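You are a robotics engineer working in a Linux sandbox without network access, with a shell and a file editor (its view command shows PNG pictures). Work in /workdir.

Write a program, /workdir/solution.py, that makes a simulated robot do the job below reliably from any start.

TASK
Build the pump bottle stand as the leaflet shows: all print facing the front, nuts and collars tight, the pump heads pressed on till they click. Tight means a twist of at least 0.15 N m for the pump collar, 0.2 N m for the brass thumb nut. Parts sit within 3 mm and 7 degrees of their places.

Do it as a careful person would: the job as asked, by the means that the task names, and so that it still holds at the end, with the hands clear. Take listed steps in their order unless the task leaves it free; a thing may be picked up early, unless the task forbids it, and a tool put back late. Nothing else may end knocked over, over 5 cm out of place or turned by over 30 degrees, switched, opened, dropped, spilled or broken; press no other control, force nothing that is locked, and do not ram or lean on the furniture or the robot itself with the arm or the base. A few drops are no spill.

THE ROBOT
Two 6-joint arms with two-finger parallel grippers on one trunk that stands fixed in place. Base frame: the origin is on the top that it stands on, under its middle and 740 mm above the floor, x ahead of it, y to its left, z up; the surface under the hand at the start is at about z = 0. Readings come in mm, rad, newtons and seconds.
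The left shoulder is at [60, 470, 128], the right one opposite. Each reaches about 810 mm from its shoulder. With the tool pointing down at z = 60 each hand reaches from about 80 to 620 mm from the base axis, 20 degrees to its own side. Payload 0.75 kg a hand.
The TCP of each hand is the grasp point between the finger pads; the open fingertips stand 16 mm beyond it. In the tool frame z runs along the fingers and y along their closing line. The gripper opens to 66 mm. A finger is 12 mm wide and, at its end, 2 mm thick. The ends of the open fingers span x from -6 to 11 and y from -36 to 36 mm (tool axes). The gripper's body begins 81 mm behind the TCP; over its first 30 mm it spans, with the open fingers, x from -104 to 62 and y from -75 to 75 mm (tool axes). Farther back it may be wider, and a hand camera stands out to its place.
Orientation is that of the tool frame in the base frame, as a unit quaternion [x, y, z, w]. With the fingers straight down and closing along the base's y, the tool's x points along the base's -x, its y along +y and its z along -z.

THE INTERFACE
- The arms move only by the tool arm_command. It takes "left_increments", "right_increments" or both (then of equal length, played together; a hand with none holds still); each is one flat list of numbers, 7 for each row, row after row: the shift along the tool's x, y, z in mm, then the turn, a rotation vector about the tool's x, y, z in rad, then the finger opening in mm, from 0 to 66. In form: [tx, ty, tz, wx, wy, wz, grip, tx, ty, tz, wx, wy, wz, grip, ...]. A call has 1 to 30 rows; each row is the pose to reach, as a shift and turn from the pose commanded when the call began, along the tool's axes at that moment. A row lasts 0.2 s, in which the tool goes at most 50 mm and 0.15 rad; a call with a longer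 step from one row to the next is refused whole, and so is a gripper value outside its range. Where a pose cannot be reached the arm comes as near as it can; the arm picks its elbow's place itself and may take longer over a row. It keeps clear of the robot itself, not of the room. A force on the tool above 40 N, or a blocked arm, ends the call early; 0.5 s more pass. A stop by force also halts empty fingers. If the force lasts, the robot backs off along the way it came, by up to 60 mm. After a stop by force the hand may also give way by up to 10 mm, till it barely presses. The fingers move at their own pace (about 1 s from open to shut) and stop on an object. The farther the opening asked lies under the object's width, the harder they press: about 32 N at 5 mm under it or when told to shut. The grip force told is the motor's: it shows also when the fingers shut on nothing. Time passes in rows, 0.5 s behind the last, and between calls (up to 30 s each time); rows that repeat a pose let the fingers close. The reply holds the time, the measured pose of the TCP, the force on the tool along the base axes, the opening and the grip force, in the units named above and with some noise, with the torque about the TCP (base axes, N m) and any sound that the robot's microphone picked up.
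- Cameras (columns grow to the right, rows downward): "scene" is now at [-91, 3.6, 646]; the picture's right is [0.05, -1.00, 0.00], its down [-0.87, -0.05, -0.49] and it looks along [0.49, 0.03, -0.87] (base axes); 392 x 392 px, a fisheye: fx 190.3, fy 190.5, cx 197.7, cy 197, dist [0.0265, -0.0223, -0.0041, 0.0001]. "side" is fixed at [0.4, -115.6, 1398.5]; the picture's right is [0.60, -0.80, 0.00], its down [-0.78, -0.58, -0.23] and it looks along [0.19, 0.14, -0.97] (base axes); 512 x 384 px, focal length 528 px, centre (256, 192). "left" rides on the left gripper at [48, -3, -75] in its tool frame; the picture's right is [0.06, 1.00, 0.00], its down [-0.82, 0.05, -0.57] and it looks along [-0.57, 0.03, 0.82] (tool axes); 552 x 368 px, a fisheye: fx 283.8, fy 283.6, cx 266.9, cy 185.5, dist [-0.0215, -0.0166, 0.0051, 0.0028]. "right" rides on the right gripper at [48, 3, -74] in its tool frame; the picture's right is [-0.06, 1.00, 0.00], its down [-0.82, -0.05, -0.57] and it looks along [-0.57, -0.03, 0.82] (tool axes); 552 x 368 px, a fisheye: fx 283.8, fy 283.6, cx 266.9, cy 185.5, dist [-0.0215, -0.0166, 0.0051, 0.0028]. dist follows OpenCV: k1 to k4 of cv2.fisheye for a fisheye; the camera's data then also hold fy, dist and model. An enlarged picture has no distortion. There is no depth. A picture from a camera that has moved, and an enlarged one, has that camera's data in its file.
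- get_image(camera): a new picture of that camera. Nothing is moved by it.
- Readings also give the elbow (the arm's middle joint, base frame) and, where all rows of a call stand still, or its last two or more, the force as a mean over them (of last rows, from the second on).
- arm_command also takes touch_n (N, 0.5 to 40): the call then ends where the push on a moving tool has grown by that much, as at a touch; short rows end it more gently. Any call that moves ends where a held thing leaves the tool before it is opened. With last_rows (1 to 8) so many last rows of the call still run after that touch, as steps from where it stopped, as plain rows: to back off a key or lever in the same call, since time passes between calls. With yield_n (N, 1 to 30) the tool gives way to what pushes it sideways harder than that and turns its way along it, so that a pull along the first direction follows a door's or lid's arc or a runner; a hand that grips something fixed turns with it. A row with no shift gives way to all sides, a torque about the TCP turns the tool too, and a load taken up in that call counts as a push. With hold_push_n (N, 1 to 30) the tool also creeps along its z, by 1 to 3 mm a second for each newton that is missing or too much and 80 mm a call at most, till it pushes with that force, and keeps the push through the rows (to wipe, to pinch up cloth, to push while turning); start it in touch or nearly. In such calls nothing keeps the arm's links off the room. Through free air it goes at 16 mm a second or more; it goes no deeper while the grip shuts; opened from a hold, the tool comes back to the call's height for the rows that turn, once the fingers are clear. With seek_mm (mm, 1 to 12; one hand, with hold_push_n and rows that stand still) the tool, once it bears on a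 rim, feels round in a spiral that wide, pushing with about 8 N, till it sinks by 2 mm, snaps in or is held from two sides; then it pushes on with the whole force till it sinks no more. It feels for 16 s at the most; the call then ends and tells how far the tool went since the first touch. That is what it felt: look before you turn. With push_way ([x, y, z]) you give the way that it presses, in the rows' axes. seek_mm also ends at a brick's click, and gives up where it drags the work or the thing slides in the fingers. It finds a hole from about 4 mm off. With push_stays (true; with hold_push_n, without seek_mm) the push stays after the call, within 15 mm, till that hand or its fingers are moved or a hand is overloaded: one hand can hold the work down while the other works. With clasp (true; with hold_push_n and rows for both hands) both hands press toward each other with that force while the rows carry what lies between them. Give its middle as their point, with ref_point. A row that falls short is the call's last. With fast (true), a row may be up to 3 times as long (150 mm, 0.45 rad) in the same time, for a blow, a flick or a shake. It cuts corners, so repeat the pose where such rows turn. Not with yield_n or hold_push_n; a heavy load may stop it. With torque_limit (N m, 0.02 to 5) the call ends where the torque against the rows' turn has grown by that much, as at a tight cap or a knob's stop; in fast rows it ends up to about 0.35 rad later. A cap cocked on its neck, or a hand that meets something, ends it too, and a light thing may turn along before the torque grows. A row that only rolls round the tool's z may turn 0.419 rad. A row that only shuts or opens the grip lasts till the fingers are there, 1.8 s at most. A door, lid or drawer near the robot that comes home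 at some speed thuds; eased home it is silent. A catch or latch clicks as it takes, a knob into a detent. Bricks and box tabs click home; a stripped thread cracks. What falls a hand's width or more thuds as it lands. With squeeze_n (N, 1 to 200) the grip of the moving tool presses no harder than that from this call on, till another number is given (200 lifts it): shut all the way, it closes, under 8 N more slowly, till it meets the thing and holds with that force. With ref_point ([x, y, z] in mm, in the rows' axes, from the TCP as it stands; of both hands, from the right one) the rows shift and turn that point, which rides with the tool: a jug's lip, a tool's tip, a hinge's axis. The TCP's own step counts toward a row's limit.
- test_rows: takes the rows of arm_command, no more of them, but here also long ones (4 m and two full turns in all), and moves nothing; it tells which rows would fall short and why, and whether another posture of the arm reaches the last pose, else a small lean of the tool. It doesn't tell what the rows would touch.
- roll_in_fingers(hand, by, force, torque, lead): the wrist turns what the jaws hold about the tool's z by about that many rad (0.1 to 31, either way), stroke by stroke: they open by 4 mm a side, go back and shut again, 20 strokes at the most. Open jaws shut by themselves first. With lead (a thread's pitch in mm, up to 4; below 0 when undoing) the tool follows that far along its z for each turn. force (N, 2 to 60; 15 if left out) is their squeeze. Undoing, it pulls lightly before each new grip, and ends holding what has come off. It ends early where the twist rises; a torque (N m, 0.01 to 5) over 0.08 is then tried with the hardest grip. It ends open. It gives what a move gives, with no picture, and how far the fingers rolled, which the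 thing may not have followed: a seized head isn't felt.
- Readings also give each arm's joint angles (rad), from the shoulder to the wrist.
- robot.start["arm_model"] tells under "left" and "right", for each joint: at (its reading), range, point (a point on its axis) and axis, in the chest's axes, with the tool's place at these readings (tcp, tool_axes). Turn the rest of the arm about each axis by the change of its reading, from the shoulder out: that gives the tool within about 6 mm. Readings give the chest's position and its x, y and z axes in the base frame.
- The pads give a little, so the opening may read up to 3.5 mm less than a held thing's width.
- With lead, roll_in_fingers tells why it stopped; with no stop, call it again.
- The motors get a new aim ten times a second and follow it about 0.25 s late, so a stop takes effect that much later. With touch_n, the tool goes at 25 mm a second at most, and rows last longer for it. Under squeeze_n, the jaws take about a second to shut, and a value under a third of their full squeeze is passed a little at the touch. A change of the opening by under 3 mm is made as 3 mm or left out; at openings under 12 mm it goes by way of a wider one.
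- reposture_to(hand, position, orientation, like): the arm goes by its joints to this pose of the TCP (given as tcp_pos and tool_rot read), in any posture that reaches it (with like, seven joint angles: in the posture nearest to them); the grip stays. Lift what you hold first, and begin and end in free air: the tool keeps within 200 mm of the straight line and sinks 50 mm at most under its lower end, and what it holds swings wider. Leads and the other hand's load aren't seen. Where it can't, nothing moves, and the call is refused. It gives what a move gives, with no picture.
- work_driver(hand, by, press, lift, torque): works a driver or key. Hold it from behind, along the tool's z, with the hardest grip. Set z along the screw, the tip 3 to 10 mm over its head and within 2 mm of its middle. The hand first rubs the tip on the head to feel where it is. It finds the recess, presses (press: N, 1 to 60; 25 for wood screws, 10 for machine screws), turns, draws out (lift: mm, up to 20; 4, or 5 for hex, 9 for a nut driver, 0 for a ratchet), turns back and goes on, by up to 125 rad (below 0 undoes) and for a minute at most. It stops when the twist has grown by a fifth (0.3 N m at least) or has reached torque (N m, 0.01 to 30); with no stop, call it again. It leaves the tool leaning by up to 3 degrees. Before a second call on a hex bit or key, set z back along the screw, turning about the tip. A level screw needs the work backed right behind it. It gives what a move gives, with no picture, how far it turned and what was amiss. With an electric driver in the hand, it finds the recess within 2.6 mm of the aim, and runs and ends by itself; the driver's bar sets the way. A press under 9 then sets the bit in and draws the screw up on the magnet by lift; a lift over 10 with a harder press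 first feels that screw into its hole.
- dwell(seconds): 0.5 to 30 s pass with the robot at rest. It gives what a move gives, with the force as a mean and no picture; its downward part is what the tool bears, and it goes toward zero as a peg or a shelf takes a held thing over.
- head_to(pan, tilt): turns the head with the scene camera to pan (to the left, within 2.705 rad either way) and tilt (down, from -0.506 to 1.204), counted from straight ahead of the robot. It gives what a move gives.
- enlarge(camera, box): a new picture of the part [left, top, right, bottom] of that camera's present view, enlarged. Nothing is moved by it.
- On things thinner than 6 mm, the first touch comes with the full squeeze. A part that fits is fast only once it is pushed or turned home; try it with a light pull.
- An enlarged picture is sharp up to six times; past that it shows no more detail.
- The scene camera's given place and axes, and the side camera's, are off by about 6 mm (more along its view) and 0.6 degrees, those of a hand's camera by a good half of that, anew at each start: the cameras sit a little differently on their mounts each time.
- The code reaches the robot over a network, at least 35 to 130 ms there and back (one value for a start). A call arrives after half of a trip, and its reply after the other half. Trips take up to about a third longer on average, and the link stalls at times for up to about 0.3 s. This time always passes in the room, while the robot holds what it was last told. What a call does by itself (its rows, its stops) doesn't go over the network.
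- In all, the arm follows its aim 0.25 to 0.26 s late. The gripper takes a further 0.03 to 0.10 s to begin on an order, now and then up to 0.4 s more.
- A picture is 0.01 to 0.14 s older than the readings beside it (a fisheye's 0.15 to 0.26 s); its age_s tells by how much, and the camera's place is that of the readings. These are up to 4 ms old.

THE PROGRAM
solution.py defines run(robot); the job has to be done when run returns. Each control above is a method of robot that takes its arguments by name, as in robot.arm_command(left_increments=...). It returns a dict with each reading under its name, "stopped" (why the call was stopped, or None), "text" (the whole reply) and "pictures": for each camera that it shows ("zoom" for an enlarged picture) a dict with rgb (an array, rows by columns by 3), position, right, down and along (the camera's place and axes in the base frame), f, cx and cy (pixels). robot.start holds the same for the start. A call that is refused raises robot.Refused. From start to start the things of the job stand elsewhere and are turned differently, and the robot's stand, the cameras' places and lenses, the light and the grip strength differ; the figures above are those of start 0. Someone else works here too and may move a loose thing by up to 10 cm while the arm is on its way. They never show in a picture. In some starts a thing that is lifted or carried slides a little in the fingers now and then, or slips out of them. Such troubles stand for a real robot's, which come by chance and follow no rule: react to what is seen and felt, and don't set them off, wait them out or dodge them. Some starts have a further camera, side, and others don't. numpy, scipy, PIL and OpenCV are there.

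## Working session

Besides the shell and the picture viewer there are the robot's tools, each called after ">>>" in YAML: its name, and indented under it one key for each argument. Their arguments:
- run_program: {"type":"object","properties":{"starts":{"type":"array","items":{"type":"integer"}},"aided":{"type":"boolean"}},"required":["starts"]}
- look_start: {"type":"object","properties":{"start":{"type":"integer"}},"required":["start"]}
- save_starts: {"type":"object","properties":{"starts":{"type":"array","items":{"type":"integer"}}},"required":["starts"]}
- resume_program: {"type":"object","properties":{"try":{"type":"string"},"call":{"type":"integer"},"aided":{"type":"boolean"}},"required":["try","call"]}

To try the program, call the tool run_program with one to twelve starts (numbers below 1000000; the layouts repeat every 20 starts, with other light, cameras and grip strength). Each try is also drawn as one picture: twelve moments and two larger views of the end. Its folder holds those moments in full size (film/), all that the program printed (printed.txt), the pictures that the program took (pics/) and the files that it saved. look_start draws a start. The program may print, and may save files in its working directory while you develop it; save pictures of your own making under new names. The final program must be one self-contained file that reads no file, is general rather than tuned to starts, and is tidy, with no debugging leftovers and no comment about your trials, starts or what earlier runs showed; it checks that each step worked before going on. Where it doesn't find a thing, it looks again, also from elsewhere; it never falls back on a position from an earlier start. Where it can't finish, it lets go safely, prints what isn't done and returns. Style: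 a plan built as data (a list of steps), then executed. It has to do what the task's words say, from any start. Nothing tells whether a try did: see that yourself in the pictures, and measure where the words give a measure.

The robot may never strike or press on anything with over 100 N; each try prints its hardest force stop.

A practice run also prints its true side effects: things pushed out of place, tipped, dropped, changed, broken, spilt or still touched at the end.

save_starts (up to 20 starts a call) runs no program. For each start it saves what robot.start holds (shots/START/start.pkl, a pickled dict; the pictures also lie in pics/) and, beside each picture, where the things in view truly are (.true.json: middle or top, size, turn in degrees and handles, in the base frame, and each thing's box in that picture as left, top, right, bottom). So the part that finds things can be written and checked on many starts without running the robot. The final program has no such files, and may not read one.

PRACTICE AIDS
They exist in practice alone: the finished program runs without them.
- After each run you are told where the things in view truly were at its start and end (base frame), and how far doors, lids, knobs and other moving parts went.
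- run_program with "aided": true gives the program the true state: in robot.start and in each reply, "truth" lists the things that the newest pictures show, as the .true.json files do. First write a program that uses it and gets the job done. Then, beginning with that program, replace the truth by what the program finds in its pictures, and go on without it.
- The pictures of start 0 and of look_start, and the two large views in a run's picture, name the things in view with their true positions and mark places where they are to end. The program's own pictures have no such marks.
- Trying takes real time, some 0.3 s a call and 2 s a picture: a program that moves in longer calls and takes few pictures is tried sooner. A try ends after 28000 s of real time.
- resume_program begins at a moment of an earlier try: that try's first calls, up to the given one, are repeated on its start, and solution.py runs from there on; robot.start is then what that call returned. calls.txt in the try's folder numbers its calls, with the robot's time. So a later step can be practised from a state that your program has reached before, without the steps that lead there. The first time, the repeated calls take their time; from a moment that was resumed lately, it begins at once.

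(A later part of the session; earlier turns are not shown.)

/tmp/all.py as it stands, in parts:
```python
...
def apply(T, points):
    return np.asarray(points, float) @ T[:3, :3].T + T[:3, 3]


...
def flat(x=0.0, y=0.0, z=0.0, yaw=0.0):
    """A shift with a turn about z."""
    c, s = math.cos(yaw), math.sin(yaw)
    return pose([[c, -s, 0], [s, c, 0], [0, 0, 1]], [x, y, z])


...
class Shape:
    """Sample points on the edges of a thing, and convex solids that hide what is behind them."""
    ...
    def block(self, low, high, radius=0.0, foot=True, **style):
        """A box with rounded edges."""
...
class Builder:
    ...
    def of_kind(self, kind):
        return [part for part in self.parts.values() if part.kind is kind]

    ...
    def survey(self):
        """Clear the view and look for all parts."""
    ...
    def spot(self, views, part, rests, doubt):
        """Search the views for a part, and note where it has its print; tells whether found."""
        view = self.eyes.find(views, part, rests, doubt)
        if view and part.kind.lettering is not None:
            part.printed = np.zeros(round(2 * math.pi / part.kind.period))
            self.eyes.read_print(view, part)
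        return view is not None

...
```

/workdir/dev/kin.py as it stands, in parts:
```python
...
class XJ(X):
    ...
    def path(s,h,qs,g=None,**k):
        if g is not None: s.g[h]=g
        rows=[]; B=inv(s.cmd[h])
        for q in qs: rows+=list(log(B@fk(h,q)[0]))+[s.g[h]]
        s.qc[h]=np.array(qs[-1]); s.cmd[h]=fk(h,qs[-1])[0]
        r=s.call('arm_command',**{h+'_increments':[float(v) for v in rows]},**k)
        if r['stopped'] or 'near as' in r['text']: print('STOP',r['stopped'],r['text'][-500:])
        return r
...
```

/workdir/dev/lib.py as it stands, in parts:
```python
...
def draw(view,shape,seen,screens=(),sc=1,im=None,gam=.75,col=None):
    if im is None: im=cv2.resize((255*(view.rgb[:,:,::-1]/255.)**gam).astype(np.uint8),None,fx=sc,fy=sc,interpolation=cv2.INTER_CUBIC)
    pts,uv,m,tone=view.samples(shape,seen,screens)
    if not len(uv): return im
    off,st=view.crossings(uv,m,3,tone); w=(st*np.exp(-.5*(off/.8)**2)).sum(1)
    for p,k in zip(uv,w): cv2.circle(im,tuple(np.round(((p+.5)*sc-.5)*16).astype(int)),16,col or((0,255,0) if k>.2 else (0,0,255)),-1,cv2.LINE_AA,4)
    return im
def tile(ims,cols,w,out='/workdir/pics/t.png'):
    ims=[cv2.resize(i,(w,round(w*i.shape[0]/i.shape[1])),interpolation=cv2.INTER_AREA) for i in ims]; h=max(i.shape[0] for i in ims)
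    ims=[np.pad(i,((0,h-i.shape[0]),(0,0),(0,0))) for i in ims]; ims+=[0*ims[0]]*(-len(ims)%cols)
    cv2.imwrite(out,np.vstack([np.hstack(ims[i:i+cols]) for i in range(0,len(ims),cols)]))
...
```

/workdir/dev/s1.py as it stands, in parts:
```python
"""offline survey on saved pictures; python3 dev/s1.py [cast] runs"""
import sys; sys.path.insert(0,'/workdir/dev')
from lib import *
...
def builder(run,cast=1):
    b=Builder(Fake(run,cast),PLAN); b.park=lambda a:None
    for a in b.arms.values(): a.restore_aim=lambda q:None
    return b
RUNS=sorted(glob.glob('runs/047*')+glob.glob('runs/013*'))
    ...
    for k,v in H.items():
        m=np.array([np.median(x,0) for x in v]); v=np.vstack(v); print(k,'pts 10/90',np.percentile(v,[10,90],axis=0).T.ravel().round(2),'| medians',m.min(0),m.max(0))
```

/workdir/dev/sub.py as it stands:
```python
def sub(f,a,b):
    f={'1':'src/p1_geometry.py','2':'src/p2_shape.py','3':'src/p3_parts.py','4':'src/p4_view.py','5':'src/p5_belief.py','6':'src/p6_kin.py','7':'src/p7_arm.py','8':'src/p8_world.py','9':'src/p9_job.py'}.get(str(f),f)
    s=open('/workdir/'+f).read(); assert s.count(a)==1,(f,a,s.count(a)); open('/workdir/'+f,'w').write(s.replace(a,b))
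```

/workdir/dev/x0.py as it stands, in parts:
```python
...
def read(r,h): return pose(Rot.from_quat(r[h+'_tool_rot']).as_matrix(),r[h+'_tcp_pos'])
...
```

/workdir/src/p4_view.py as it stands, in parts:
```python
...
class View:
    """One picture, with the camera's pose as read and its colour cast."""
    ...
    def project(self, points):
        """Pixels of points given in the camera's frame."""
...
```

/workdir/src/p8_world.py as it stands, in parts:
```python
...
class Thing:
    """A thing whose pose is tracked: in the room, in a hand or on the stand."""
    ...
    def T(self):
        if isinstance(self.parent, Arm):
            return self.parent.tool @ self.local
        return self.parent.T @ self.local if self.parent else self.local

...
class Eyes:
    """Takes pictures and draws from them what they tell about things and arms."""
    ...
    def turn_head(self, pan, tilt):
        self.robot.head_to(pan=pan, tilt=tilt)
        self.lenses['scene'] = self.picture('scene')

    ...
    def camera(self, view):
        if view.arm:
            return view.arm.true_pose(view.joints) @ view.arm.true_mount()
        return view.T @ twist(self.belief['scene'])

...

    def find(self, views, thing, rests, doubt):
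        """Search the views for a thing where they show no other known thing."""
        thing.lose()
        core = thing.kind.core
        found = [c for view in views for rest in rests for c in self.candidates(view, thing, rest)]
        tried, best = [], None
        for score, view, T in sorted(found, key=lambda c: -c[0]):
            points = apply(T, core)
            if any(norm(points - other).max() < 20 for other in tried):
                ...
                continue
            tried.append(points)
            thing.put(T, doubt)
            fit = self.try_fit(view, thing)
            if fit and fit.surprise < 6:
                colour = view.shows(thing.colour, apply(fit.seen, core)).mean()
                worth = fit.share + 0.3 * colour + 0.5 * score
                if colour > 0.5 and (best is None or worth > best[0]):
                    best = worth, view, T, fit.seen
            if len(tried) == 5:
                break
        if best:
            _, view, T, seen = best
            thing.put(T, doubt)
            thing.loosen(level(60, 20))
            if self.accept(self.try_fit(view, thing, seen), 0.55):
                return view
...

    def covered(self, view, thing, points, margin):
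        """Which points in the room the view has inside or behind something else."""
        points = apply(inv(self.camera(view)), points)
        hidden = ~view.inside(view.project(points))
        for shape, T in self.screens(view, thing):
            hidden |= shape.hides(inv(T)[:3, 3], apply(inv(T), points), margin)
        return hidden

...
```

View /workdir/pics/t.png

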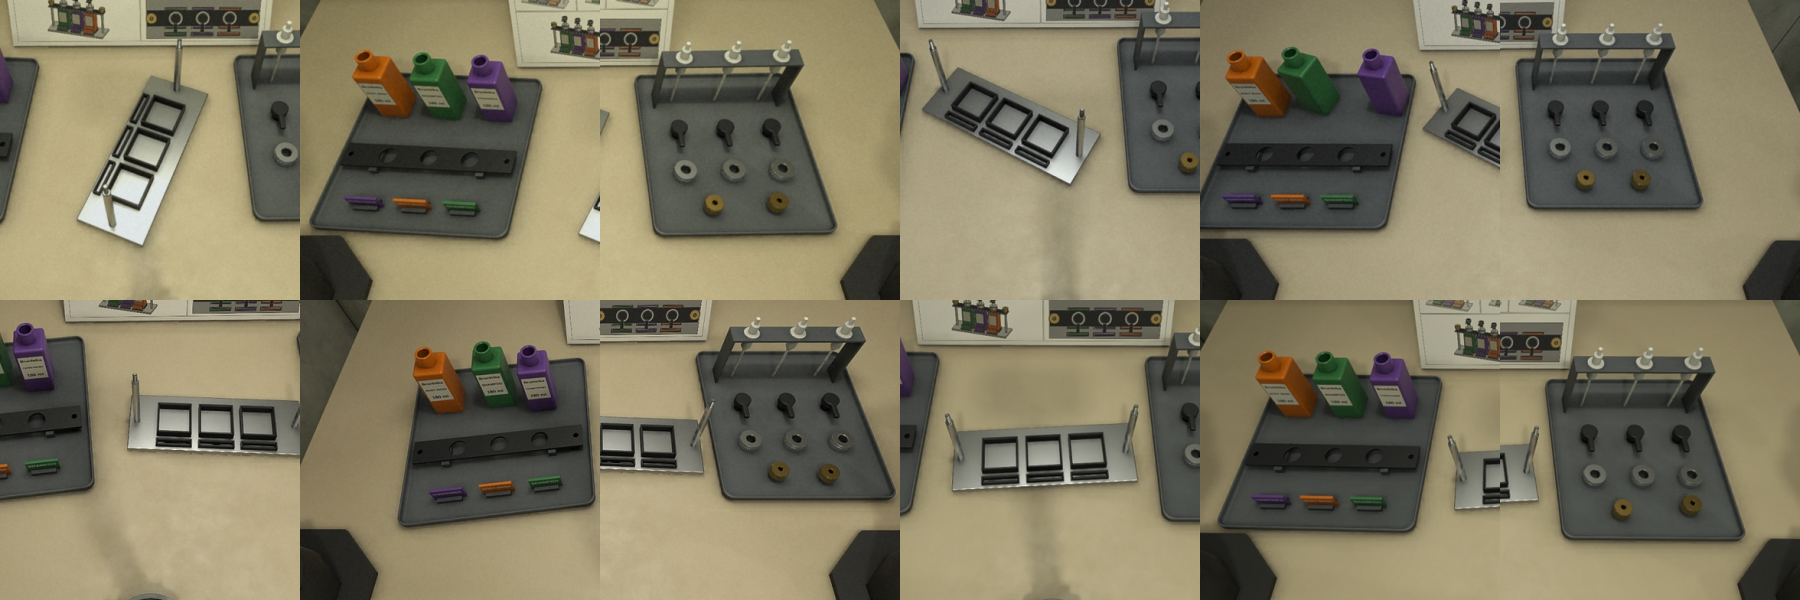

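```bash
cd /workdir; cat > dev/s2.py <<'E'
import sys; sys.path.insert(0,'/workdir/dev')
from s1 import *
import inspect,textwrap
src=open('src/p8_world.py').read(); src=src[src.index('    def find('):src.index('    def covered(')]
src=src.replace("best = worth, view, T, fit.seen","best = worth, view, T, fit.seen; thing.score=(fit.share,colour,score)")
exec(textwrap.dedent(src),vars(lib)); Eyes.find=lib.find
H={}; S={}
for run in RUNS[int(sys.argv[1])::2]:
    b=builder(run); t0=time.time(); b.survey(); views=[View(p,b.eyes.lenses['scene'].cast) for p in b.robot.z]
    print(run[-8:],round(time.time()-t0),[p.name for p in b.things if not p.known],flush=True)
    for p in b.parts.values():
        if not p.known: continue
        S.setdefault((p.name.split()[-1],True),[]).append(p.score)
        v=views[0 if p is b.stand else 1 if p.T[1,3]>0 else 2]
        hsv=cv2.cvtColor((cv2.blur(v.rgb,(3,3))/v.cast).astype(np.float32),cv2.COLOR_RGB2HSV); hsv[...,2]/=np.percentile(hsv[...,2],90)
        px=np.round(v.project(apply(inv(b.eyes.camera(v))@p.T,p.kind.core))).astype(int).clip(0,391)
        H.setdefault((p.name.split()[-1],p.colour),[]).append(hsv[px[:,1],px[:,0]])
    for K in (BOTTLE,BAR,SIGN,PUMP_BODY,THUMB_NUT,PUMP_HEAD,PUMP_COLLAR):
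        p=b.of_kind(K)[0]; x=Thing(p.name,K,b.belief,p.colour); m=b.belief.mean.copy(),b.belief.cov.copy()
        if b.eyes.find(views,x,[flat(z=z) for z in {4,HANDLING[K].store}],FOUND_ASTRAY): print('    FALSE',x.name,x.T[:3,3].round(),np.round(x.score,2))
        b.belief.mean,b.belief.cov=m
for k,v in H.items():
    m=np.array([np.median(x,0) for x in v]); v=np.vstack(v); print(k,'pts 10/90',np.percentile(v,[10,90],axis=0).T.ravel().round(2),'| medians',m.min(0),m.max(0))
for k,v in S.items(): print(k,np.min(v,0),np.median(v,0))
E
(python3 dev/s2.py 0 > /tmp/a0 2>&1 & python3 dev/s2.py 1 > /tmp/a1 2>&1; wait); cat /tmp/a0 /tmp/a1
```

```text
start100 37 []
    FALSE shampoo bottle [376. 328.   5.] [0.89 0.89 0.24]
    FALSE shampoo pump head [506. -34.   3.] [0.84 0.67 0.52]
    FALSE shampoo pump collar [ 480. -133.    4.] [0.65 0.6  0.35]
start102 40 []
    FALSE shampoo sign [386. 244.   5.] [0.58 0.8  0.07]
    FALSE shampoo pump body [432. 115. 106.] [0.59 0.89 0.3 ]
    FALSE shampoo pump head [295. 232.   5.] [0.86 0.78 0.52]
start104 38 []
    FALSE shampoo pump body [513. 210.   4.] [0.67 0.89 0.32]
    FALSE shampoo pump head [319. 322.   5.] [0.74 1.   0.47]
start106 39 []
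    FALSE shampoo sign [234. 255.   4.] [0.84 0.9  0.43]
    FALSE shampoo pump body [ 534. -163.    4.] [0.68 0.89 0.29]
    FALSE shampoo pump head [307. 322.   5.] [0.72 1.   0.49]
    FALSE shampoo pump collar [533. 112.   3.] [0.83 0.6  0.26]
start108 39 []
    FALSE shampoo bottle [379. 334.   5.] [0.91 1.   0.04]
    FALSE shampoo pump head [294. 267.   5.] [0.63 1.   0.48]
    FALSE shampoo pump collar [524. -95.   4.] [0.77 0.7  0.3 ]
start200 39 []
    FALSE shampoo bottle [379. 324.   3.] [0.99 0.83 0.16]
    FALSE shampoo pump head [ 508. -129.    3.] [0.84 0.67 0.55]
    FALSE shampoo pump collar [523. 150.   3.] [0.92 0.6  0.32]
start202 38 []
    FALSE shampoo pump body [ 525. -279.    4.] [0.59 1.   0.3 ]
    FALSE shampoo pump head [292. 222.   5.] [0.81 0.67 0.53]
    FALSE shampoo pump collar [ 528. -207.    4.] [0.76 0.7  0.33]
start204 36 []
    FALSE shampoo pump body [508. 207.   4.] [0.66 0.89 0.34]
    FALSE shampoo pump head [313. 259.   5.] [0.83 0.89 0.51]
    FALSE shampoo pump collar [527. 110.   4.] [0.78 0.6  0.35]
start206 37 []
    FALSE shampoo pump body [ 436. -136.  107.] [0.66 0.78 0.29]
    FALSE shampoo pump head [309. 268.   5.] [0.71 1.   0.52]
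start208 37 []
    FALSE shampoo bottle [378. 331.   5.] [0.97 1.   0.25]
    FALSE shampoo pump head [293. 263.   5.] [0.72 1.   0.5 ]
    FALSE shampoo pump collar [521. -97.   5.] [0.74 0.8  0.32]
('stand', 'black') pts 10/90 [38.88 77.26  0.08  0.18  0.11  0.3 ] | medians [39.91  0.08  0.15] [73.56  0.21  0.23]
('sign', 'green') pts 10/90 [105.16 123.21   0.26   0.51   0.21   0.54] | medians [113.61   0.4    0.26] [122.36   0.46   0.48]
('sign', 'purple') pts 10/90 [271.8  284.8    0.21   0.47   0.21   0.5 ] | medians [273.25   0.35   0.28] [281.36   0.45   0.44]
('sign', 'orange') pts 10/90 [25.21 27.28  0.58  0.84  0.4   0.9 ] | medians [25.73  0.77  0.46] [26.96  0.81  0.73]
('bottle', 'green') pts 10/90 [102.5  124.33   0.29   0.53   0.26   0.61] | medians [118.04   0.46   0.33] [123.52   0.52   0.44]
('bottle', 'purple') pts 10/90 [272.19 282.96   0.2    0.5    0.31   0.72] | medians [274.11   0.39   0.38] [277.12   0.5    0.55]
('bottle', 'orange') pts 10/90 [25.76 29.26  0.55  0.93  0.47  0.96] | medians [26.37  0.85  0.59] [27.24  0.9   0.71]
('bar', 'black') pts 10/90 [36.95 79.13  0.05  0.11  0.18  0.25] | medians [36.76  0.05  0.19] [77.01  0.1   0.23]
('nut', 'brass') pts 10/90 [41.51 43.35  0.58  0.64  0.43  0.6 ] | medians [41.71  0.58  0.41] [42.8   0.65  0.65]
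('body', 'white') pts 10/90 [47.79 54.91  0.1   0.18  0.7   1.03] | medians [47.79  0.1   0.84] [54.48  0.15  0.98]
('collar', 'steel') pts 10/90 [49.66 60.5   0.09  0.15  0.41  0.61] | medians [49.89  0.08  0.38] [59.54  0.16  0.67]
('head', 'black') pts 10/90 [40.98 87.31  0.04  0.09  0.19  0.26] | medians [42.92  0.03  0.19] [98.99  0.1   0.26]
('stand', True) [0.97 0.62 0.52] [0.99 0.96 0.55]
('sign', True) [0.82 0.6  0.54] [0.9  0.85 0.59]
('bottle', True) [0.87 0.72 0.58] [0.96 0.83 0.68]
('bar', True) [0.94 1.   0.56] [0.96 1.   0.61]
('nut', True) [0.96 1.   0.63] [0.98 1.   0.69]
('body', True) [0.9  0.67 0.51] [0.93 0.89 0.6 ]
('collar', True) [0.86 1.   0.56] [0.97 1.   0.64]
('head', True) [0.77 1.   0.53] [0.86 1.   0.62]
start101 36 []
    FALSE shampoo bottle [396. 377.   6.] [0.98 1.   0.13]
    FALSE shampoo pump body [524. 231.   4.] [0.62 0.89 0.39]
    FALSE shampoo pump head [287. 370.   5.] [0.72 1.   0.47]
start103 37 []
    FALSE shampoo pump head [ 510. -129.    2.] [0.81 0.56 0.56]
    FALSE shampoo pump collar [528. 150.   3.] [0.89 0.6  0.4 ]
start105 37 []
    FALSE shampoo pump body [185. 112. 106.] [0.66 0.56 0.44]
    FALSE shampoo pump head [284. 322.   5.] [0.67 1.   0.48]
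    FALSE shampoo pump collar [ 528. -103.    4.] [0.83 0.6  0.3 ]
start107 37 []
    FALSE shampoo pump body [ 529. -155.    4.] [0.65 0.89 0.31]
    FALSE shampoo pump head [302. 271.   6.] [0.74 1.   0.52]
    FALSE shampoo pump collar [ 463. -154.    4.] [0.57 0.8  0.35]
start109 36 []
    FALSE shampoo pump head [300. 258.   4.] [0.79 1.   0.53]
    FALSE shampoo pump collar [517. -70.   4.] [0.73 0.7  0.3 ]
start201 38 []
    FALSE shampoo bottle [392. 379.   6.] [1.   1.   0.07]
    FALSE shampoo pump body [522. 234.   4.] [0.57 0.89 0.41]
    FALSE shampoo pump head [283. 370.   5.] [0.75 1.   0.46]
    FALSE shampoo pump collar [527. -38.   4.] [0.73 0.8  0.3 ]
start203 39 []
    FALSE shampoo bottle [381. 331.   5.] [0.89 0.94 0.23]
    FALSE locking bar [517. -61.  14.] [0.58 0.58 0.3 ]
    FALSE shampoo pump head [277. 268.   6.] [0.77 1.   0.53]
    FALSE shampoo pump collar [524. 155.   3.] [0.89 0.7  0.37]
start205 36 []
    FALSE shampoo pump body [204. 114. 106.] [0.61 0.67 0.32]
    FALSE shampoo pump head [286. 380.   4.] [0.82 1.   0.48]
start207 37 []
    FALSE shampoo pump body [ 524. -172.    4.] [0.72 0.89 0.34]
    FALSE shampoo pump head [301. 387.   4.] [0.75 1.   0.45]
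    FALSE shampoo pump collar [530. 164.   5.] [0.76 0.7  0.33]
start209 37 []
    FALSE shampoo pump head [308. 317.   4.] [0.73 1.   0.5 ]
    FALSE shampoo pump collar [522. -92.   4.] [0.8  0.7  0.28]
('stand', 'black') pts 10/90 [42.42 79.98  0.07  0.17  0.11  0.27] | medians [45.2   0.08  0.15] [65.45  0.14  0.19]
('sign', 'green') pts 10/90 [105.42 124.02   0.25   0.48   0.21   0.54] | medians [115.08   0.4    0.25] [123.47   0.45   0.52]
('sign', 'purple') pts 10/90 [271.29 282.01   0.22   0.46   0.23   0.54] | medians [271.6    0.35   0.25] [276.94   0.44   0.46]
('sign', 'orange') pts 10/90 [25.44 27.68  0.57  0.85  0.5   0.93] | medians [26.31  0.78  0.6 ] [27.53  0.84  0.77]
('bottle', 'green') pts 10/90 [ 98.41 125.08   0.27   0.52   0.27   0.6 ] | medians [120.94   0.46   0.35] [123.75   0.52   0.45]
('bottle', 'purple') pts 10/90 [272.67 284.63   0.21   0.5    0.32   0.67] | medians [273.97   0.44   0.37] [277.24   0.47   0.51]
('bottle', 'orange') pts 10/90 [25.84 28.09  0.76  0.93  0.45  0.95] | medians [26.39  0.86  0.59] [27.2   0.89  0.69]
('bar', 'black') pts 10/90 [38.5  79.51  0.04  0.1   0.18  0.24] | medians [42.52  0.05  0.2 ] [63.59  0.09  0.22]
('nut', 'brass') pts 10/90 [41.6  43.33  0.58  0.64  0.44  0.63] | medians [41.4   0.58  0.43] [43.17  0.63  0.65]
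('body', 'white') pts 10/90 [48.24 54.83  0.09  0.17  0.73  1.05] | medians [47.46  0.08  0.85] [54.32  0.15  1.  ]
('collar', 'steel') pts 10/90 [50.6  59.99  0.09  0.14  0.43  0.64] | medians [50.48  0.07  0.42] [58.96  0.16  0.67]
('head', 'black') pts 10/90 [41.49 83.88  0.04  0.09  0.2   0.27] | medians [44.14  0.03  0.19] [77.57  0.09  0.27]
('stand', True) [0.99 0.88 0.53] [0.99 0.96 0.58]
('sign', True) [0.77 0.6  0.56] [0.93 0.7  0.59]
('bottle', True) [0.89 0.78 0.62] [0.97 0.89 0.69]
('bar', True) [0.93 1.   0.59] [0.96 1.   0.61]
('nut', True) [0.97 1.   0.66] [0.99 1.   0.7 ]
('body', True) [0.92 0.56 0.54] [0.95 1.   0.61]
('collar', True) [0.81 1.   0.56] [0.98 1.   0.67]
('head', True) [0.8  1.   0.58] [0.87 1.   0.62]
```

```bash
cd /workdir; cat > dev/s3.py <<'E'
import sys; sys.path.insert(0,'/workdir/dev')
from s1 import *
def make(d,arg=None):
    s=Shape(step=4); a,b,t,l,lb,z=d['a'],d['b'],d['t'],d['l'],d['lb'],d['z']
    s.block([-a,-b,z-t],[a,b,z])
    for k in(1,-1):
        lo,hi=sorted((k*d['la'],k*(d['la']-l))); s.block([lo,-lb,4],[hi,lb,z-t],foot=True)
    return s
d=dict(a=108,b=17,t=3,l=5,lb=17,z=106,la=108); ims=[]
for run in RUNS[10:16]:
    b=builder(run); views=[View(p,b.eyes.lenses['scene'].cast) for p in b.robot.z]; b.eyes.turn_head(0,1)
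    for p in b.of_kind(PUMP_BODY): b.spot(views[2:],p,[flat(z=106)],FOUND)
    P=np.array([p.T[:2,3] for p in b.of_kind(PUMP_BODY)]); al=np.linalg.svd(P-P.mean(0))[2][0]; T=flat(*P.mean(0),0,math.atan2(al[1],al[0]))
    ims.append(draw(views[2],make(d),inv(b.eyes.camera(views[2]))@T,sc=3)[:500])
tile(ims,2,900)
E
python3 dev/s3.py
```

```text
(no output)
```

View /workdir/pics/t.png

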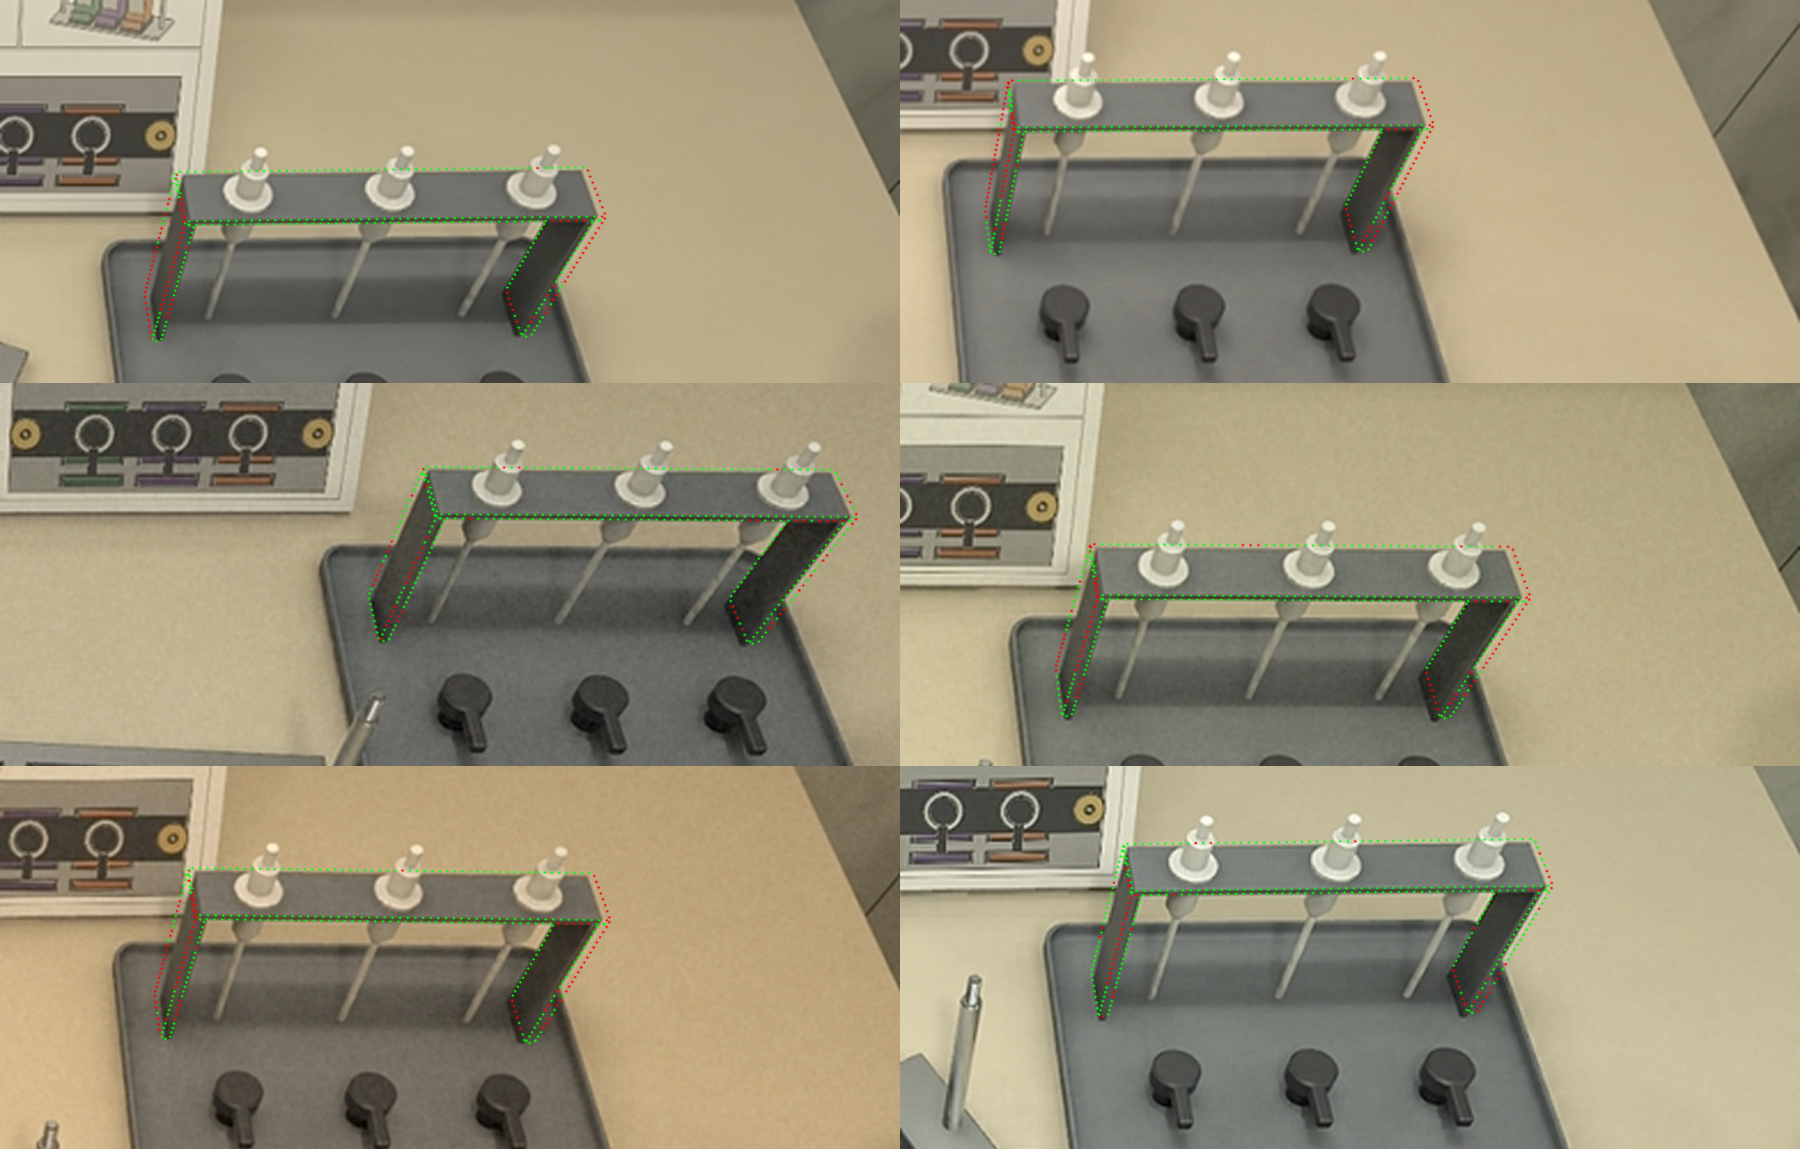

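```bash
cd /workdir; grep -l "left the tool" runs/*/log.txt runs/*/printed.txt runs/*/calls.txt 2>/dev/null; grep -B7 -A2 "left the tool" runs/047_start202/log.txt | cut -c1-200; grep -B7 -A2 "^stand:" runs/047_start205/log.txt | cut -c1-250; grep -h " ! " runs/047*/log.txt | sed 's/^ *\[[0-9]*\] //; s/[0-9.-]\+/N/g' | sort | uniq -c | sort -rn | cut -c1-220
```

```text
runs/033_start108/log.txt
runs/047_start202/log.txt
runs/047_start204/log.txt
runs/015_start103/printed.txt
runs/016_start103/printed.txt
runs/017_start103/printed.txt
   [40] grip 0 -> 9.8 force 32.9
   [43] grip 44 -> 43.7 force 0.0
   [45] see stand: ok 0.94 s0.8 d=[ 1.9 -4.1  0.2] [-0.   0.   1.5]
   [45] drag [256.98 -70.1 ] -114 118.0 [174.34 -83.84]
   [47] see stand: ok 1.00 s1.2 d=[-0.7 -0.4 -0.1] [-0.1 -0.1  0. ]
   [48] settle True 2 calls miss [-1.7 -0.2 -2.5] -> [-0.5  0.6 -1.3] 0.2deg strain 3.0
   [51] grip 0 -> 9.8 force 33.2
   [52] ! stopped in row 11 (right hand): the held thing left the tool; the commanded pose is now the measured one
stand: the right arm was stopped on its way
!! recover [52] [('left', 66.0, None), ('right', 0.0, None)] bottle stand [234.0, -9.0, 62.0] y-132.0 t0
   [67] grip 44 -> 43.7 force 0.1
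   [69] see stand: ok 0.91 s0.5 d=[ 3.2 -1.5  0.1] [-0.  -0.   0.7]
   [69] drag [255.91  42.95] -136 -118.0 [401.41 -15.24]
   [72] see stand: ok 0.97 s0.6 d=[ 0.1 -0.7 -0.1] [-0.  -0.1  0.2]
   [73] settle True 0 calls miss [-0.4  1.2 -1.1] -> [-0.4  1.2 -1.1] 0.3deg strain 1.5
   [74] grip 0 -> 9.7 force 33.0
   [75] ! stops so far: 1, the hardest at 40 N | stopped in row 17 (left hand): the force on the tool passed its limit at 40 N (the readings are from after the stop); the commanded pose is now the measured one
stand: the left arm was stopped on its way
!! recover [75] [('left', 10.3, None), ('right', 43.7, None)] bottle stand [271.0, -30.0, 62.0] y-169.0 t0
   [77] grip 22 -> 22.2 force 0.1
     76 ! stopped in row N (right hand): the torque grew by the amount asked; the commanded pose is now the measured one
     15 ! heard: snap
     12 ! stops so far: N, the hardest at N N | stopped in row N (right hand): the torque grew by the amount asked; the commanded pose is now the measured one
      2 ! stopped in row N (right hand): the held thing left the tool; the commanded pose is now the measured one
      1 ! stops so far: N, the hardest at N N | stopped in row N (left hand): the force on the tool passed its limit at N N (the readings are from after the stop); the commanded pose is now the measured one
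```

```bash
cd /workdir; for r in runs/047*; do echo "--- $r"; grep "(held)" $r/log.txt | awk '{ if ($0 ~ /[0-9]\/[0-9]/) print }' | cut -c1-170 | head -12; done
```

```text
--- runs/047_start200
   [132] see shampoo bottle (held): ok 0.71/0.71/0.71/0.71 s0.3 d=[ 0.1 -0.1  0. ] [-0.  -0.  -0.1]
   [135] see shampoo bottle (held): ok 0.69/0.69/0.69/0.69 s0.4 d=[-0.1  0.   0.1] [ 0.1  0.  -0. ]
   [157] see conditioner bottle (held): ok 0.87/0.87/0.87/0.87 s0.5 d=[ 0.5  0.3 -0. ] [ 0.  -0.3  0. ]
   [161] see conditioner bottle (held): ok 0.75/0.76/0.76/0.76 s1.3 d=[ 0.2 -0.2  0.4] [ 0.1 -0.1  0.1]
   [164] see conditioner bottle (held): ok 0.69/0.68/0.69/0.68 s0.3 d=[-0.  -0.   0.1] [0.  0.  0.1]
   [171] see conditioner bottle (held): ok 0.68/0.68/0.68/0.68 s0.6 d=[-0.2  0.1 -0. ] [ 0.   0.1 -0.3]
   [174] see conditioner bottle (held): ok 0.72/0.72/0.72/0.72 s0.3 d=[ 0.  -0.1  0. ] [-0.   0.   0.2]
   [177] see conditioner bottle (held): ok 0.70/0.70/0.70/0.70 s0.1 d=[-0. -0. -0.] [-0.   0.   0.1]
   [196] see body wash bottle (held): ok 0.88/0.88/0.88/0.89 s0.4 d=[-0.4  0.5 -0.2] [ 0.1  0.2 -0.1]
   [199] see body wash bottle (held): ok 0.77/0.77/0.77/0.77 s0.4 d=[ 0.  -0.  -0.1] [-0.  -0.   0.2]
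   [202] see body wash bottle (held): ok 0.80/0.80/0.80/0.80 s0.1 d=[ 0.  0. -0.] [ 0. -0.  0.]
   [228] see locking bar (held): ok 0.79/0.79/0.79/0.79 s0.8 d=[-0.3 -0.  -0.2] [ 0.   0.1 -0.1]
--- runs/047_start201
   [168] see shampoo bottle (held): ok 0.75/0.75/0.63/0.64 s0.7 d=[-0.7 -0.6 -0.4] [-0.2  0.4 -0. ]
   [171] see shampoo bottle (held): ok 0.79/0.79/0.79/0.79 s0.3 d=[ 0.1 -0.1  0. ] [-0.  -0.1  0. ]
   [174] see shampoo bottle (held): ok 0.85/0.85/0.85/0.86 s0.2 d=[ 0. -0.  0.] [ 0.  -0.   0.1]
   [199] see conditioner bottle (held): ok 0.87/0.87/0.87/0.87 s0.4 d=[ 0.1 -0.1 -0. ] [-0.1 -0.   0.1]
   [202] see conditioner bottle (held): ok 0.82/0.82/0.82/0.82 s0.1 d=[0. 0. 0.] [ 0. -0. -0.]
   [221] see body wash bottle (held): ok 0.88/0.88/0.88/0.88 s0.4 d=[-0.1  0.  -0.1] [-0.   0.   0.1]
   [224] see body wash bottle (held): ok 0.87/0.87/0.87/0.87 s0.2 d=[-0.1 -0.   0. ] [-0.  0.  0.]
   [298] see left thumb nut (held): ok 0.88/0.87/0.87/0.87 s0.5 d=[-0.   0.   0.2] [-0.1 -0.  -0. ]
   [301] see left thumb nut (held): ok 0.83/0.83/0.83/0.83 s0.2 d=[-0. -0. -0.] [0.1 0.1 0. ]
   [397] see right thumb nut (held): ok 0.84/0.84/0.84/0.84 s0.5 d=[-0.   0.   0.2] [-0.1 -0.   0. ]
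   [400] see right thumb nut (held): ok 0.85/0.85/0.85/0.85 s0.3 d=[ 0.  -0.   0.1] [-0.1 -0.1  0. ]
   [494] see shampoo pump body (held): ok 0.67/0.72/0.67/0.72 s1.2 d=[-0.1 -1.4 -0.1] [ 0.5 -0.   0. ]
--- runs/047_start202
   [132] see shampoo sign (held): ok 0.83/0.83/0.83/0.83 s0.9 d=[-0.  0. -0.] [-0.4  0.1 -0.1]
   [230] see shampoo bottle (held): ok 0.73/0.73/0.73/0.73 s0.9 d=[0.1 0.2 0.2] [ 0.2 -0.1 -0.3]
   [233] see shampoo bottle (held): ok 0.61/0.61/0.46/0.61 s0.3 d=[-0.  -0.2 -0.1] [-0.1  0.  -0.1]
   [256] see conditioner bottle (held): ok 0.67/0.67/0.67/0.67 s0.9 d=[ 0.2 -0.1  0.3] [ 0.1 -0.1 -0. ]
   [259] see conditioner bottle (held): ok 0.65/0.65/0.65/0.65 s0.3 d=[-0.1 -0.   0. ] [ 0.  0. -0.]
   [285] see body wash bottle (held): ok 0.81/0.81/0.81/0.81 s0.2 d=[-0.1  0.1 -0. ] [ 0.   0.  -0.1]
   [288] see body wash bottle (held): ok 0.87/0.87/0.87/0.87 s0.4 d=[-0.1 -0.1  0. ] [-0.   0.1 -0. ]
   [339] see left thumb nut (held): ok 0.87/0.87/0.87/0.87 s0.5 d=[0.  0.  0.2] [-0.1 -0.  -0. ]
   [342] see left thumb nut (held): ok 0.83/0.84/0.84/0.84 s0.2 d=[-0. -0. -0.] [-0. -0. -0.]
   [591] see right thumb nut (held): ok 0.84/0.82/0.83/0.83 s0.5 d=[0.  0.  0.2] [-0.1  0.  -0. ]
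   [594] see right thumb nut (held): ok 0.88/0.88/0.88/0.88 s0.2 d=[ 0. -0. -0.] [-0.1 -0.  -0. ]
   [942] see shampoo pump body (held): ok 0.72/0.68/0.69/0.69 s0.4 d=[0.1 0.3 0.2] [-0.   0.1 -0. ]
--- runs/047_start203
   [194] see shampoo bottle (held): ok 0.74/0.74/0.74/0.74 s0.7 d=[0.2 0.  0.2] [ 0.1 -0.1 -0.2]
   [197] see shampoo bottle (held): ok 0.71/0.71/0.71/0.71 s0.1 d=[ 0. -0.  0.] [ 0.  0. -0.]
   [224] see conditioner bottle (held): ok 0.76/0.76/0.76/0.76 s1.2 d=[ 0.4 -0.2  0.3] [ 0.  -0.2  0.1]
   [227] see conditioner bottle (held): ok 0.74/0.73/0.73/0.73 s0.3 d=[-0.  -0.   0.1] [0.  0.  0.1]
   [249] see body wash bottle (held): ok 0.82/0.82/0.82/0.82 s0.4 d=[ 0.   0.  -0.1] [ 0.  -0.   0.1]
   [252] see body wash bottle (held): ok 0.84/0.84/0.84/0.84 s0.2 d=[0. 0. 0.] [ 0. -0. -0.]
   [275] see locking bar (held): ok 0.85/0.86/0.86/0.86 s0.5 d=[-0.1 -0.  -0.1] [ 0.   0.1 -0. ]
   [495] see shampoo pump body (held): ok 0.77/0.77/0.75/0.75 s0.9 d=[ 0.1 -1.1  0.1] [ 0.4  0.  -0. ]
   [498] see shampoo pump body (held): ok 0.73/0.81/0.74/0.75 s0.9 d=[0.1 1.4 0.4] [-0.7 -0.1  0. ]
   [501] see shampoo pump body (held): ok 0.80/0.81/0.77/0.73 s0.6 d=[ 0.  -0.1 -0.2] [ 0.1 -0.   0. ]
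   [523] see conditioner pump body (held): ok 0.82/0.79/0.77/0.77 s0.3 d=[ 0.1 -0.1  0.2] [-0.3 -0.   0. ]
   [526] see conditioner pump body (held): ok 0.81/0.78/0.78/0.77 s0.7 d=[-0.  -0.2 -0.3] [ 0.1  0.  -0. ]
--- runs/047_start204
   [244] see shampoo bottle (held): ok 0.71/0.72/0.72/0.72 s0.3 d=[0.1 0.  0.1] [ 0.  -0.1 -0.1]
   [247] see shampoo bottle (held): ok 0.66/0.66/0.66/0.66 s0.3 d=[ 0.  -0.1 -0.1] [-0.1 -0.   0.1]
   [275] see conditioner bottle (held): ok 0.88/0.88/0.87/0.86 s0.5 d=[ 0.5 -0.1  0.2] [-0.  -0.3 -0.1]
   [279] see conditioner bottle (held): ok 0.70/0.70/0.70/0.70 s0.6 d=[-0.1  0.   0.2] [0.1 0.  0. ]
   [282] see conditioner bottle (held): ok 0.66/0.66/0.66/0.66 s0.2 d=[-0.  0.  0.] [0.  0.  0.1]
   [311] see body wash bottle (held): ok 0.87/0.87/0.87/0.87 s0.6 d=[ 0.8 -0.1 -0.2] [ 0.  -0.4  0.1]
   [314] see body wash bottle (held): ok 0.81/0.81/0.81/0.81 s0.3 d=[-0.1  0.  -0.1] [-0.  0.  0.]
   [317] see body wash bottle (held): ok 0.80/0.80/0.80/0.79 s0.1 d=[-0. -0. -0.] [-0. -0.  0.]
   [352] see locking bar (held): ok 0.83/0.83/0.83/0.83 s0.7 d=[-0.3 -0.  -0. ] [ 0.1 -0.1  0. ]
   [364] see locking bar (held): ok 0.84/0.84/0.84/0.84 s0.6 d=[-0.2 -0.   0.1] [ 0.  -0.1 -0. ]
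   [376] see locking bar (held): ok 0.85/0.85/0.85/0.85 s0.6 d=[-0.2 -0.   0. ] [ 0.1 -0.1  0. ]
   [388] see locking bar (held): ok 0.83/0.83/0.83/0.83 s0.6 d=[-0.2 -0.   0. ] [ 0.1 -0.1  0. ]
--- runs/047_start205
   [147] see conditioner sign (held): ok 0.41/1.00 s1.6 d=[ 0.1  0.1 -3.2] [-0.1 -0.5  1.3]
   [197] see shampoo bottle (held): ok 0.79/0.79/0.79/0.79 s0.4 d=[-0.1  0.  -0. ] [ 0.   0.1 -0. ]
   [200] see shampoo bottle (held): ok 0.74/0.74/0.74/0.74 s0.5 d=[-0.  -0.3 -0.1] [-0.2  0.  -0.1]
   [224] see conditioner bottle (held): ok 0.83/0.83/0.83/0.83 s0.2 d=[-0. -0. -0.] [-0. -0. -0.]
   [227] see conditioner bottle (held): ok 0.78/0.78/0.78/0.78 s0.2 d=[-0.  0.  0.] [0. 0. 0.]
   [246] see body wash bottle (held): ok 0.86/0.87/0.86/0.87 s0.4 d=[-0.1  0.  -0.1] [-0.   0.   0.1]
   [249] see body wash bottle (held): ok 0.85/0.85/0.85/0.85 s0.2 d=[-0.1  0.  -0. ] [-0.  0.  0.]
   [307] see left thumb nut (held): ok 0.88/0.88/0.88/0.89 s0.2 d=[-0. -0. -0.] [-0.   0.1  0. ]
   [597] see shampoo pump body (held): ok 0.78/0.79/0.79/0.75 s0.9 d=[-0.  -0.8  0.6] [ 0.3 -0.1  0. ]
   [600] see shampoo pump body (held): ok 0.79/0.77/0.69/0.73 s2.7 d=[ 0.1  0.8 -0.6] [-0.5  0.  -0. ]
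   [603] see shampoo pump body (held): ok 0.79/0.77/0.76/0.75 s0.2 d=[0.  0.1 0. ] [-0.  0. -0.]
   [624] see conditioner pump body (held): ok 0.67/0.67/0.66/0.69 s1.4 d=[-0.1 -1.3 -1. ] [ 0.6 -0.2  0. ]
--- runs/047_start206
   [180] see shampoo bottle (held): ok 0.74/0.74/0.74/0.74 s0.4 d=[ 0.1 -0.   0.1] [ 0.  -0.   0.1]
   [183] see shampoo bottle (held): ok 0.72/0.72/0.72/0.72 s0.2 d=[-0.1 -0.   0. ] [-0.  0.  0.]
   [208] see conditioner bottle (held): ok 0.74/0.74/0.74/0.74 s1.3 d=[ 0.4 -0.1  0.3] [ 0.  -0.2  0.2]
   [211] see conditioner bottle (held): ok 0.67/0.67/0.67/0.66 s0.3 d=[ 0.  -0.1  0. ] [-0.  -0.   0.2]
   [231] see body wash bottle (held): ok 0.77/0.77/0.77/0.77 s0.2 d=[-0.  -0.  -0.1] [-0.  0.  0.]
   [234] see body wash bottle (held): ok 0.79/0.79/0.79/0.79 s0.2 d=[-0.1  0.  -0. ] [-0.  0.  0.]
   [283] see locking bar (held): ok 0.87/0.86/0.86/0.86 s2.1 d=[-1.1  0.  -2.3] [0.3 0.8 0.4]
   [315] see left thumb nut (held): ok 0.85/0.85/0.85/0.83 s0.3 d=[ 0.  -0.1 -0. ] [-0.1  0.  -0. ]
   [402] see right thumb nut (held): ok 0.87/0.87/0.87/0.87 s0.3 d=[-0.   0.1  0.1] [0. 0. 0.]
   [405] see right thumb nut (held): ok 0.82/0.82/0.82/0.82 s0.2 d=[-0.  -0.1 -0. ] [-0.1 -0.  -0. ]
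   [523] see shampoo pump body (held): ok 0.76/0.73/0.73/0.72 s0.9 d=[-0.  -1.  -0.3] [ 0.4 -0.1  0. ]
   [526] see shampoo pump body (held): ok 0.66/0.71/0.71/0.70 s1.0 d=[0.1 0.  0.3] [ 0.1 -0.2  0. ]
--- runs/047_start207
   [188] see shampoo bottle (held): ok 0.80/0.80/0.81/0.80 s0.9 d=[ 0.3 -0.1  0.1] [-0.  -0.2 -0.2]
   [191] see shampoo bottle (held): ok 0.80/0.80/0.80/0.80 s0.5 d=[ 0.1 -0.1 -0.1] [-0.1 -0.1 -0.2]
   [215] see conditioner bottle (held): ok 0.84/0.84/0.84/0.84 s1.1 d=[ 0.3 -0.2  0.3] [-0.  -0.2  0.1]
   [218] see conditioner bottle (held): ok 0.81/0.81/0.81/0.81 s0.2 d=[ 0.  -0.   0.1] [ 0. -0.  0.]
   [244] see body wash bottle (held): ok 0.86/0.86/0.87/0.87 s0.2 d=[ 0. -0. -0.] [-0. -0.  0.]
   [556] see shampoo pump body (held): ok 0.84/0.85/0.79/0.78 s0.5 d=[0.1 0.1 0.3] [-0.4  0.  -0. ]
   [559] see shampoo pump body (held): ok 0.83/0.82/0.82/0.75 s0.8 d=[ 0.1 -0.1 -0.2] [ 0.  -0.1  0. ]
   [562] see shampoo pump body (held): ok 0.84/0.82/0.82/0.78 s0.5 d=[ 0.  -0.1 -0.2] [ 0.  -0.1  0. ]
   [583] see conditioner pump body (held): ok 0.79/0.80/0.80/0.80 s2.2 d=[ 0.  -1.9 -1.8] [ 0.7 -0.2  0. ]
   [586] see conditioner pump body (held): ok 0.79/0.76/0.79/0.79 s0.8 d=[ 0.  -0.2 -0.2] [ 0.1 -0.1  0. ]
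   [589] see conditioner pump body (held): ok 0.79/0.79/0.79/0.79 s0.3 d=[0.  0.  0.1] [ 0.  -0.1  0. ]
   [614] see body wash pump body (held): ok 0.77/0.74/0.74/0.76 s0.7 d=[0.1 0.3 0.1] [-0.7  0.2 -0. ]
--- runs/047_start208
   [157] see shampoo bottle (held): ok 0.67/0.67/0.66/0.66 s0.8 d=[0.9 0.5 0.2] [ 0.1 -0.5  0.1]
   [160] see shampoo bottle (held): ok 0.72/0.71/0.72/0.72 s0.4 d=[-0.1 -0.1  0. ] [-0.1  0.  -0.2]
   [163] see shampoo bottle (held): ok 0.76/0.76/0.76/0.76 s0.4 d=[-0.1 -0.2 -0.1] [-0.1  0.  -0. ]
   [183] see conditioner bottle (held): ok 0.87/0.87/0.87/0.87 s0.6 d=[-0.8 -0.3 -0.2] [-0.1  0.4  0. ]
   [187] see conditioner bottle (held): ok 0.74/0.74/0.73/0.74 s0.5 d=[ 0.2 -0.   0.1] [ 0.  -0.1 -0.1]
   [190] see conditioner bottle (held): ok 0.70/0.70/0.69/0.70 s0.3 d=[ 0.1 -0.   0. ] [ 0.  -0.  -0.2]
   [213] see body wash bottle (held): ok 0.75/0.75/0.75/0.75 s0.1 d=[ 0.  0. -0.] [ 0. -0.  0.]
   [216] see body wash bottle (held): ok 0.82/0.82/0.82/0.82 s0.1 d=[0.1 0.  0. ] [ 0. -0.  0.]
   [246] see locking bar (held): ok 0.88/0.88/0.88/0.88 s0.4 d=[-0.   0.   0.1] [-0.1  0.1  0. ]
   [270] see locking bar (held): ok 0.87/0.87/0.87/0.87 s0.3 d=[-0.1  0.   0. ] [-0.   0.1  0. ]
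   [282] see locking bar (held): ok 0.88/0.88/0.88/0.88 s0.2 d=[-0.1 -0.   0.1] [-0.  0.  0.]
--- runs/047_start209
   [199] see shampoo bottle (held): ok 0.50/0.77/0.77/0.77 s1.5 d=[-0.9 -0.  -0.9] [ -0.    0.4 -10.2]
   [202] see shampoo bottle (held): ok 0.76/0.76/0.76/0.76 s0.3 d=[-0.1  0.   0. ] [-0.  0. -0.]
   [231] see conditioner bottle (held): ok 0.82/0.82/0.82/0.82 s0.4 d=[-0.1 -0.2 -0.5] [-0.1  0.  -0.2]
   [234] see conditioner bottle (held): ok 0.71/0.80/0.80/0.80 s0.6 d=[ 0.4 -0.1 -0.4] [ 0.1 -0.2 -4. ]
   [237] see conditioner bottle (held): ok 0.78/0.78/0.78/0.78 s0.2 d=[ 0.1 -0.   0. ] [ 0. -0. -0.]
   [258] see body wash bottle (held): ok 0.84/0.84/0.84/0.84 s0.4 d=[-0.1  0.1 -0.1] [-0.   0.   0.1]
   [261] see body wash bottle (held): ok 0.83/0.83/0.83/0.83 s0.1 d=[ 0. -0.  0.] [-0. -0.  0.]
   [284] see locking bar (held): ok 0.80/0.81/0.82/0.82 s0.4 d=[-0.1 -0.1 -0.1] [ 0.  0. -0.]
   [541] see shampoo pump body (held): ok 0.78/0.80/0.80/0.80 s1.7 d=[-0.   1.   1.7] [-0.7 -0.1  0. ]
   [544] see shampoo pump body (held): ok 0.81/0.78/0.78/0.73 s0.1 d=[-0. -0. -0.] [-0.  0. -0.]
   [547] see shampoo pump body (held): ok 0.82/0.78/0.77/0.79 s0.2 d=[ 0.  -0.1 -0.1] [ 0. -0.  0.]
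   [570] see conditioner pump body (held): ok 0.77/0.77/0.77/0.72 s0.9 d=[-0.  -1.   0.1] [ 0.4 -0.1  0. ]
```

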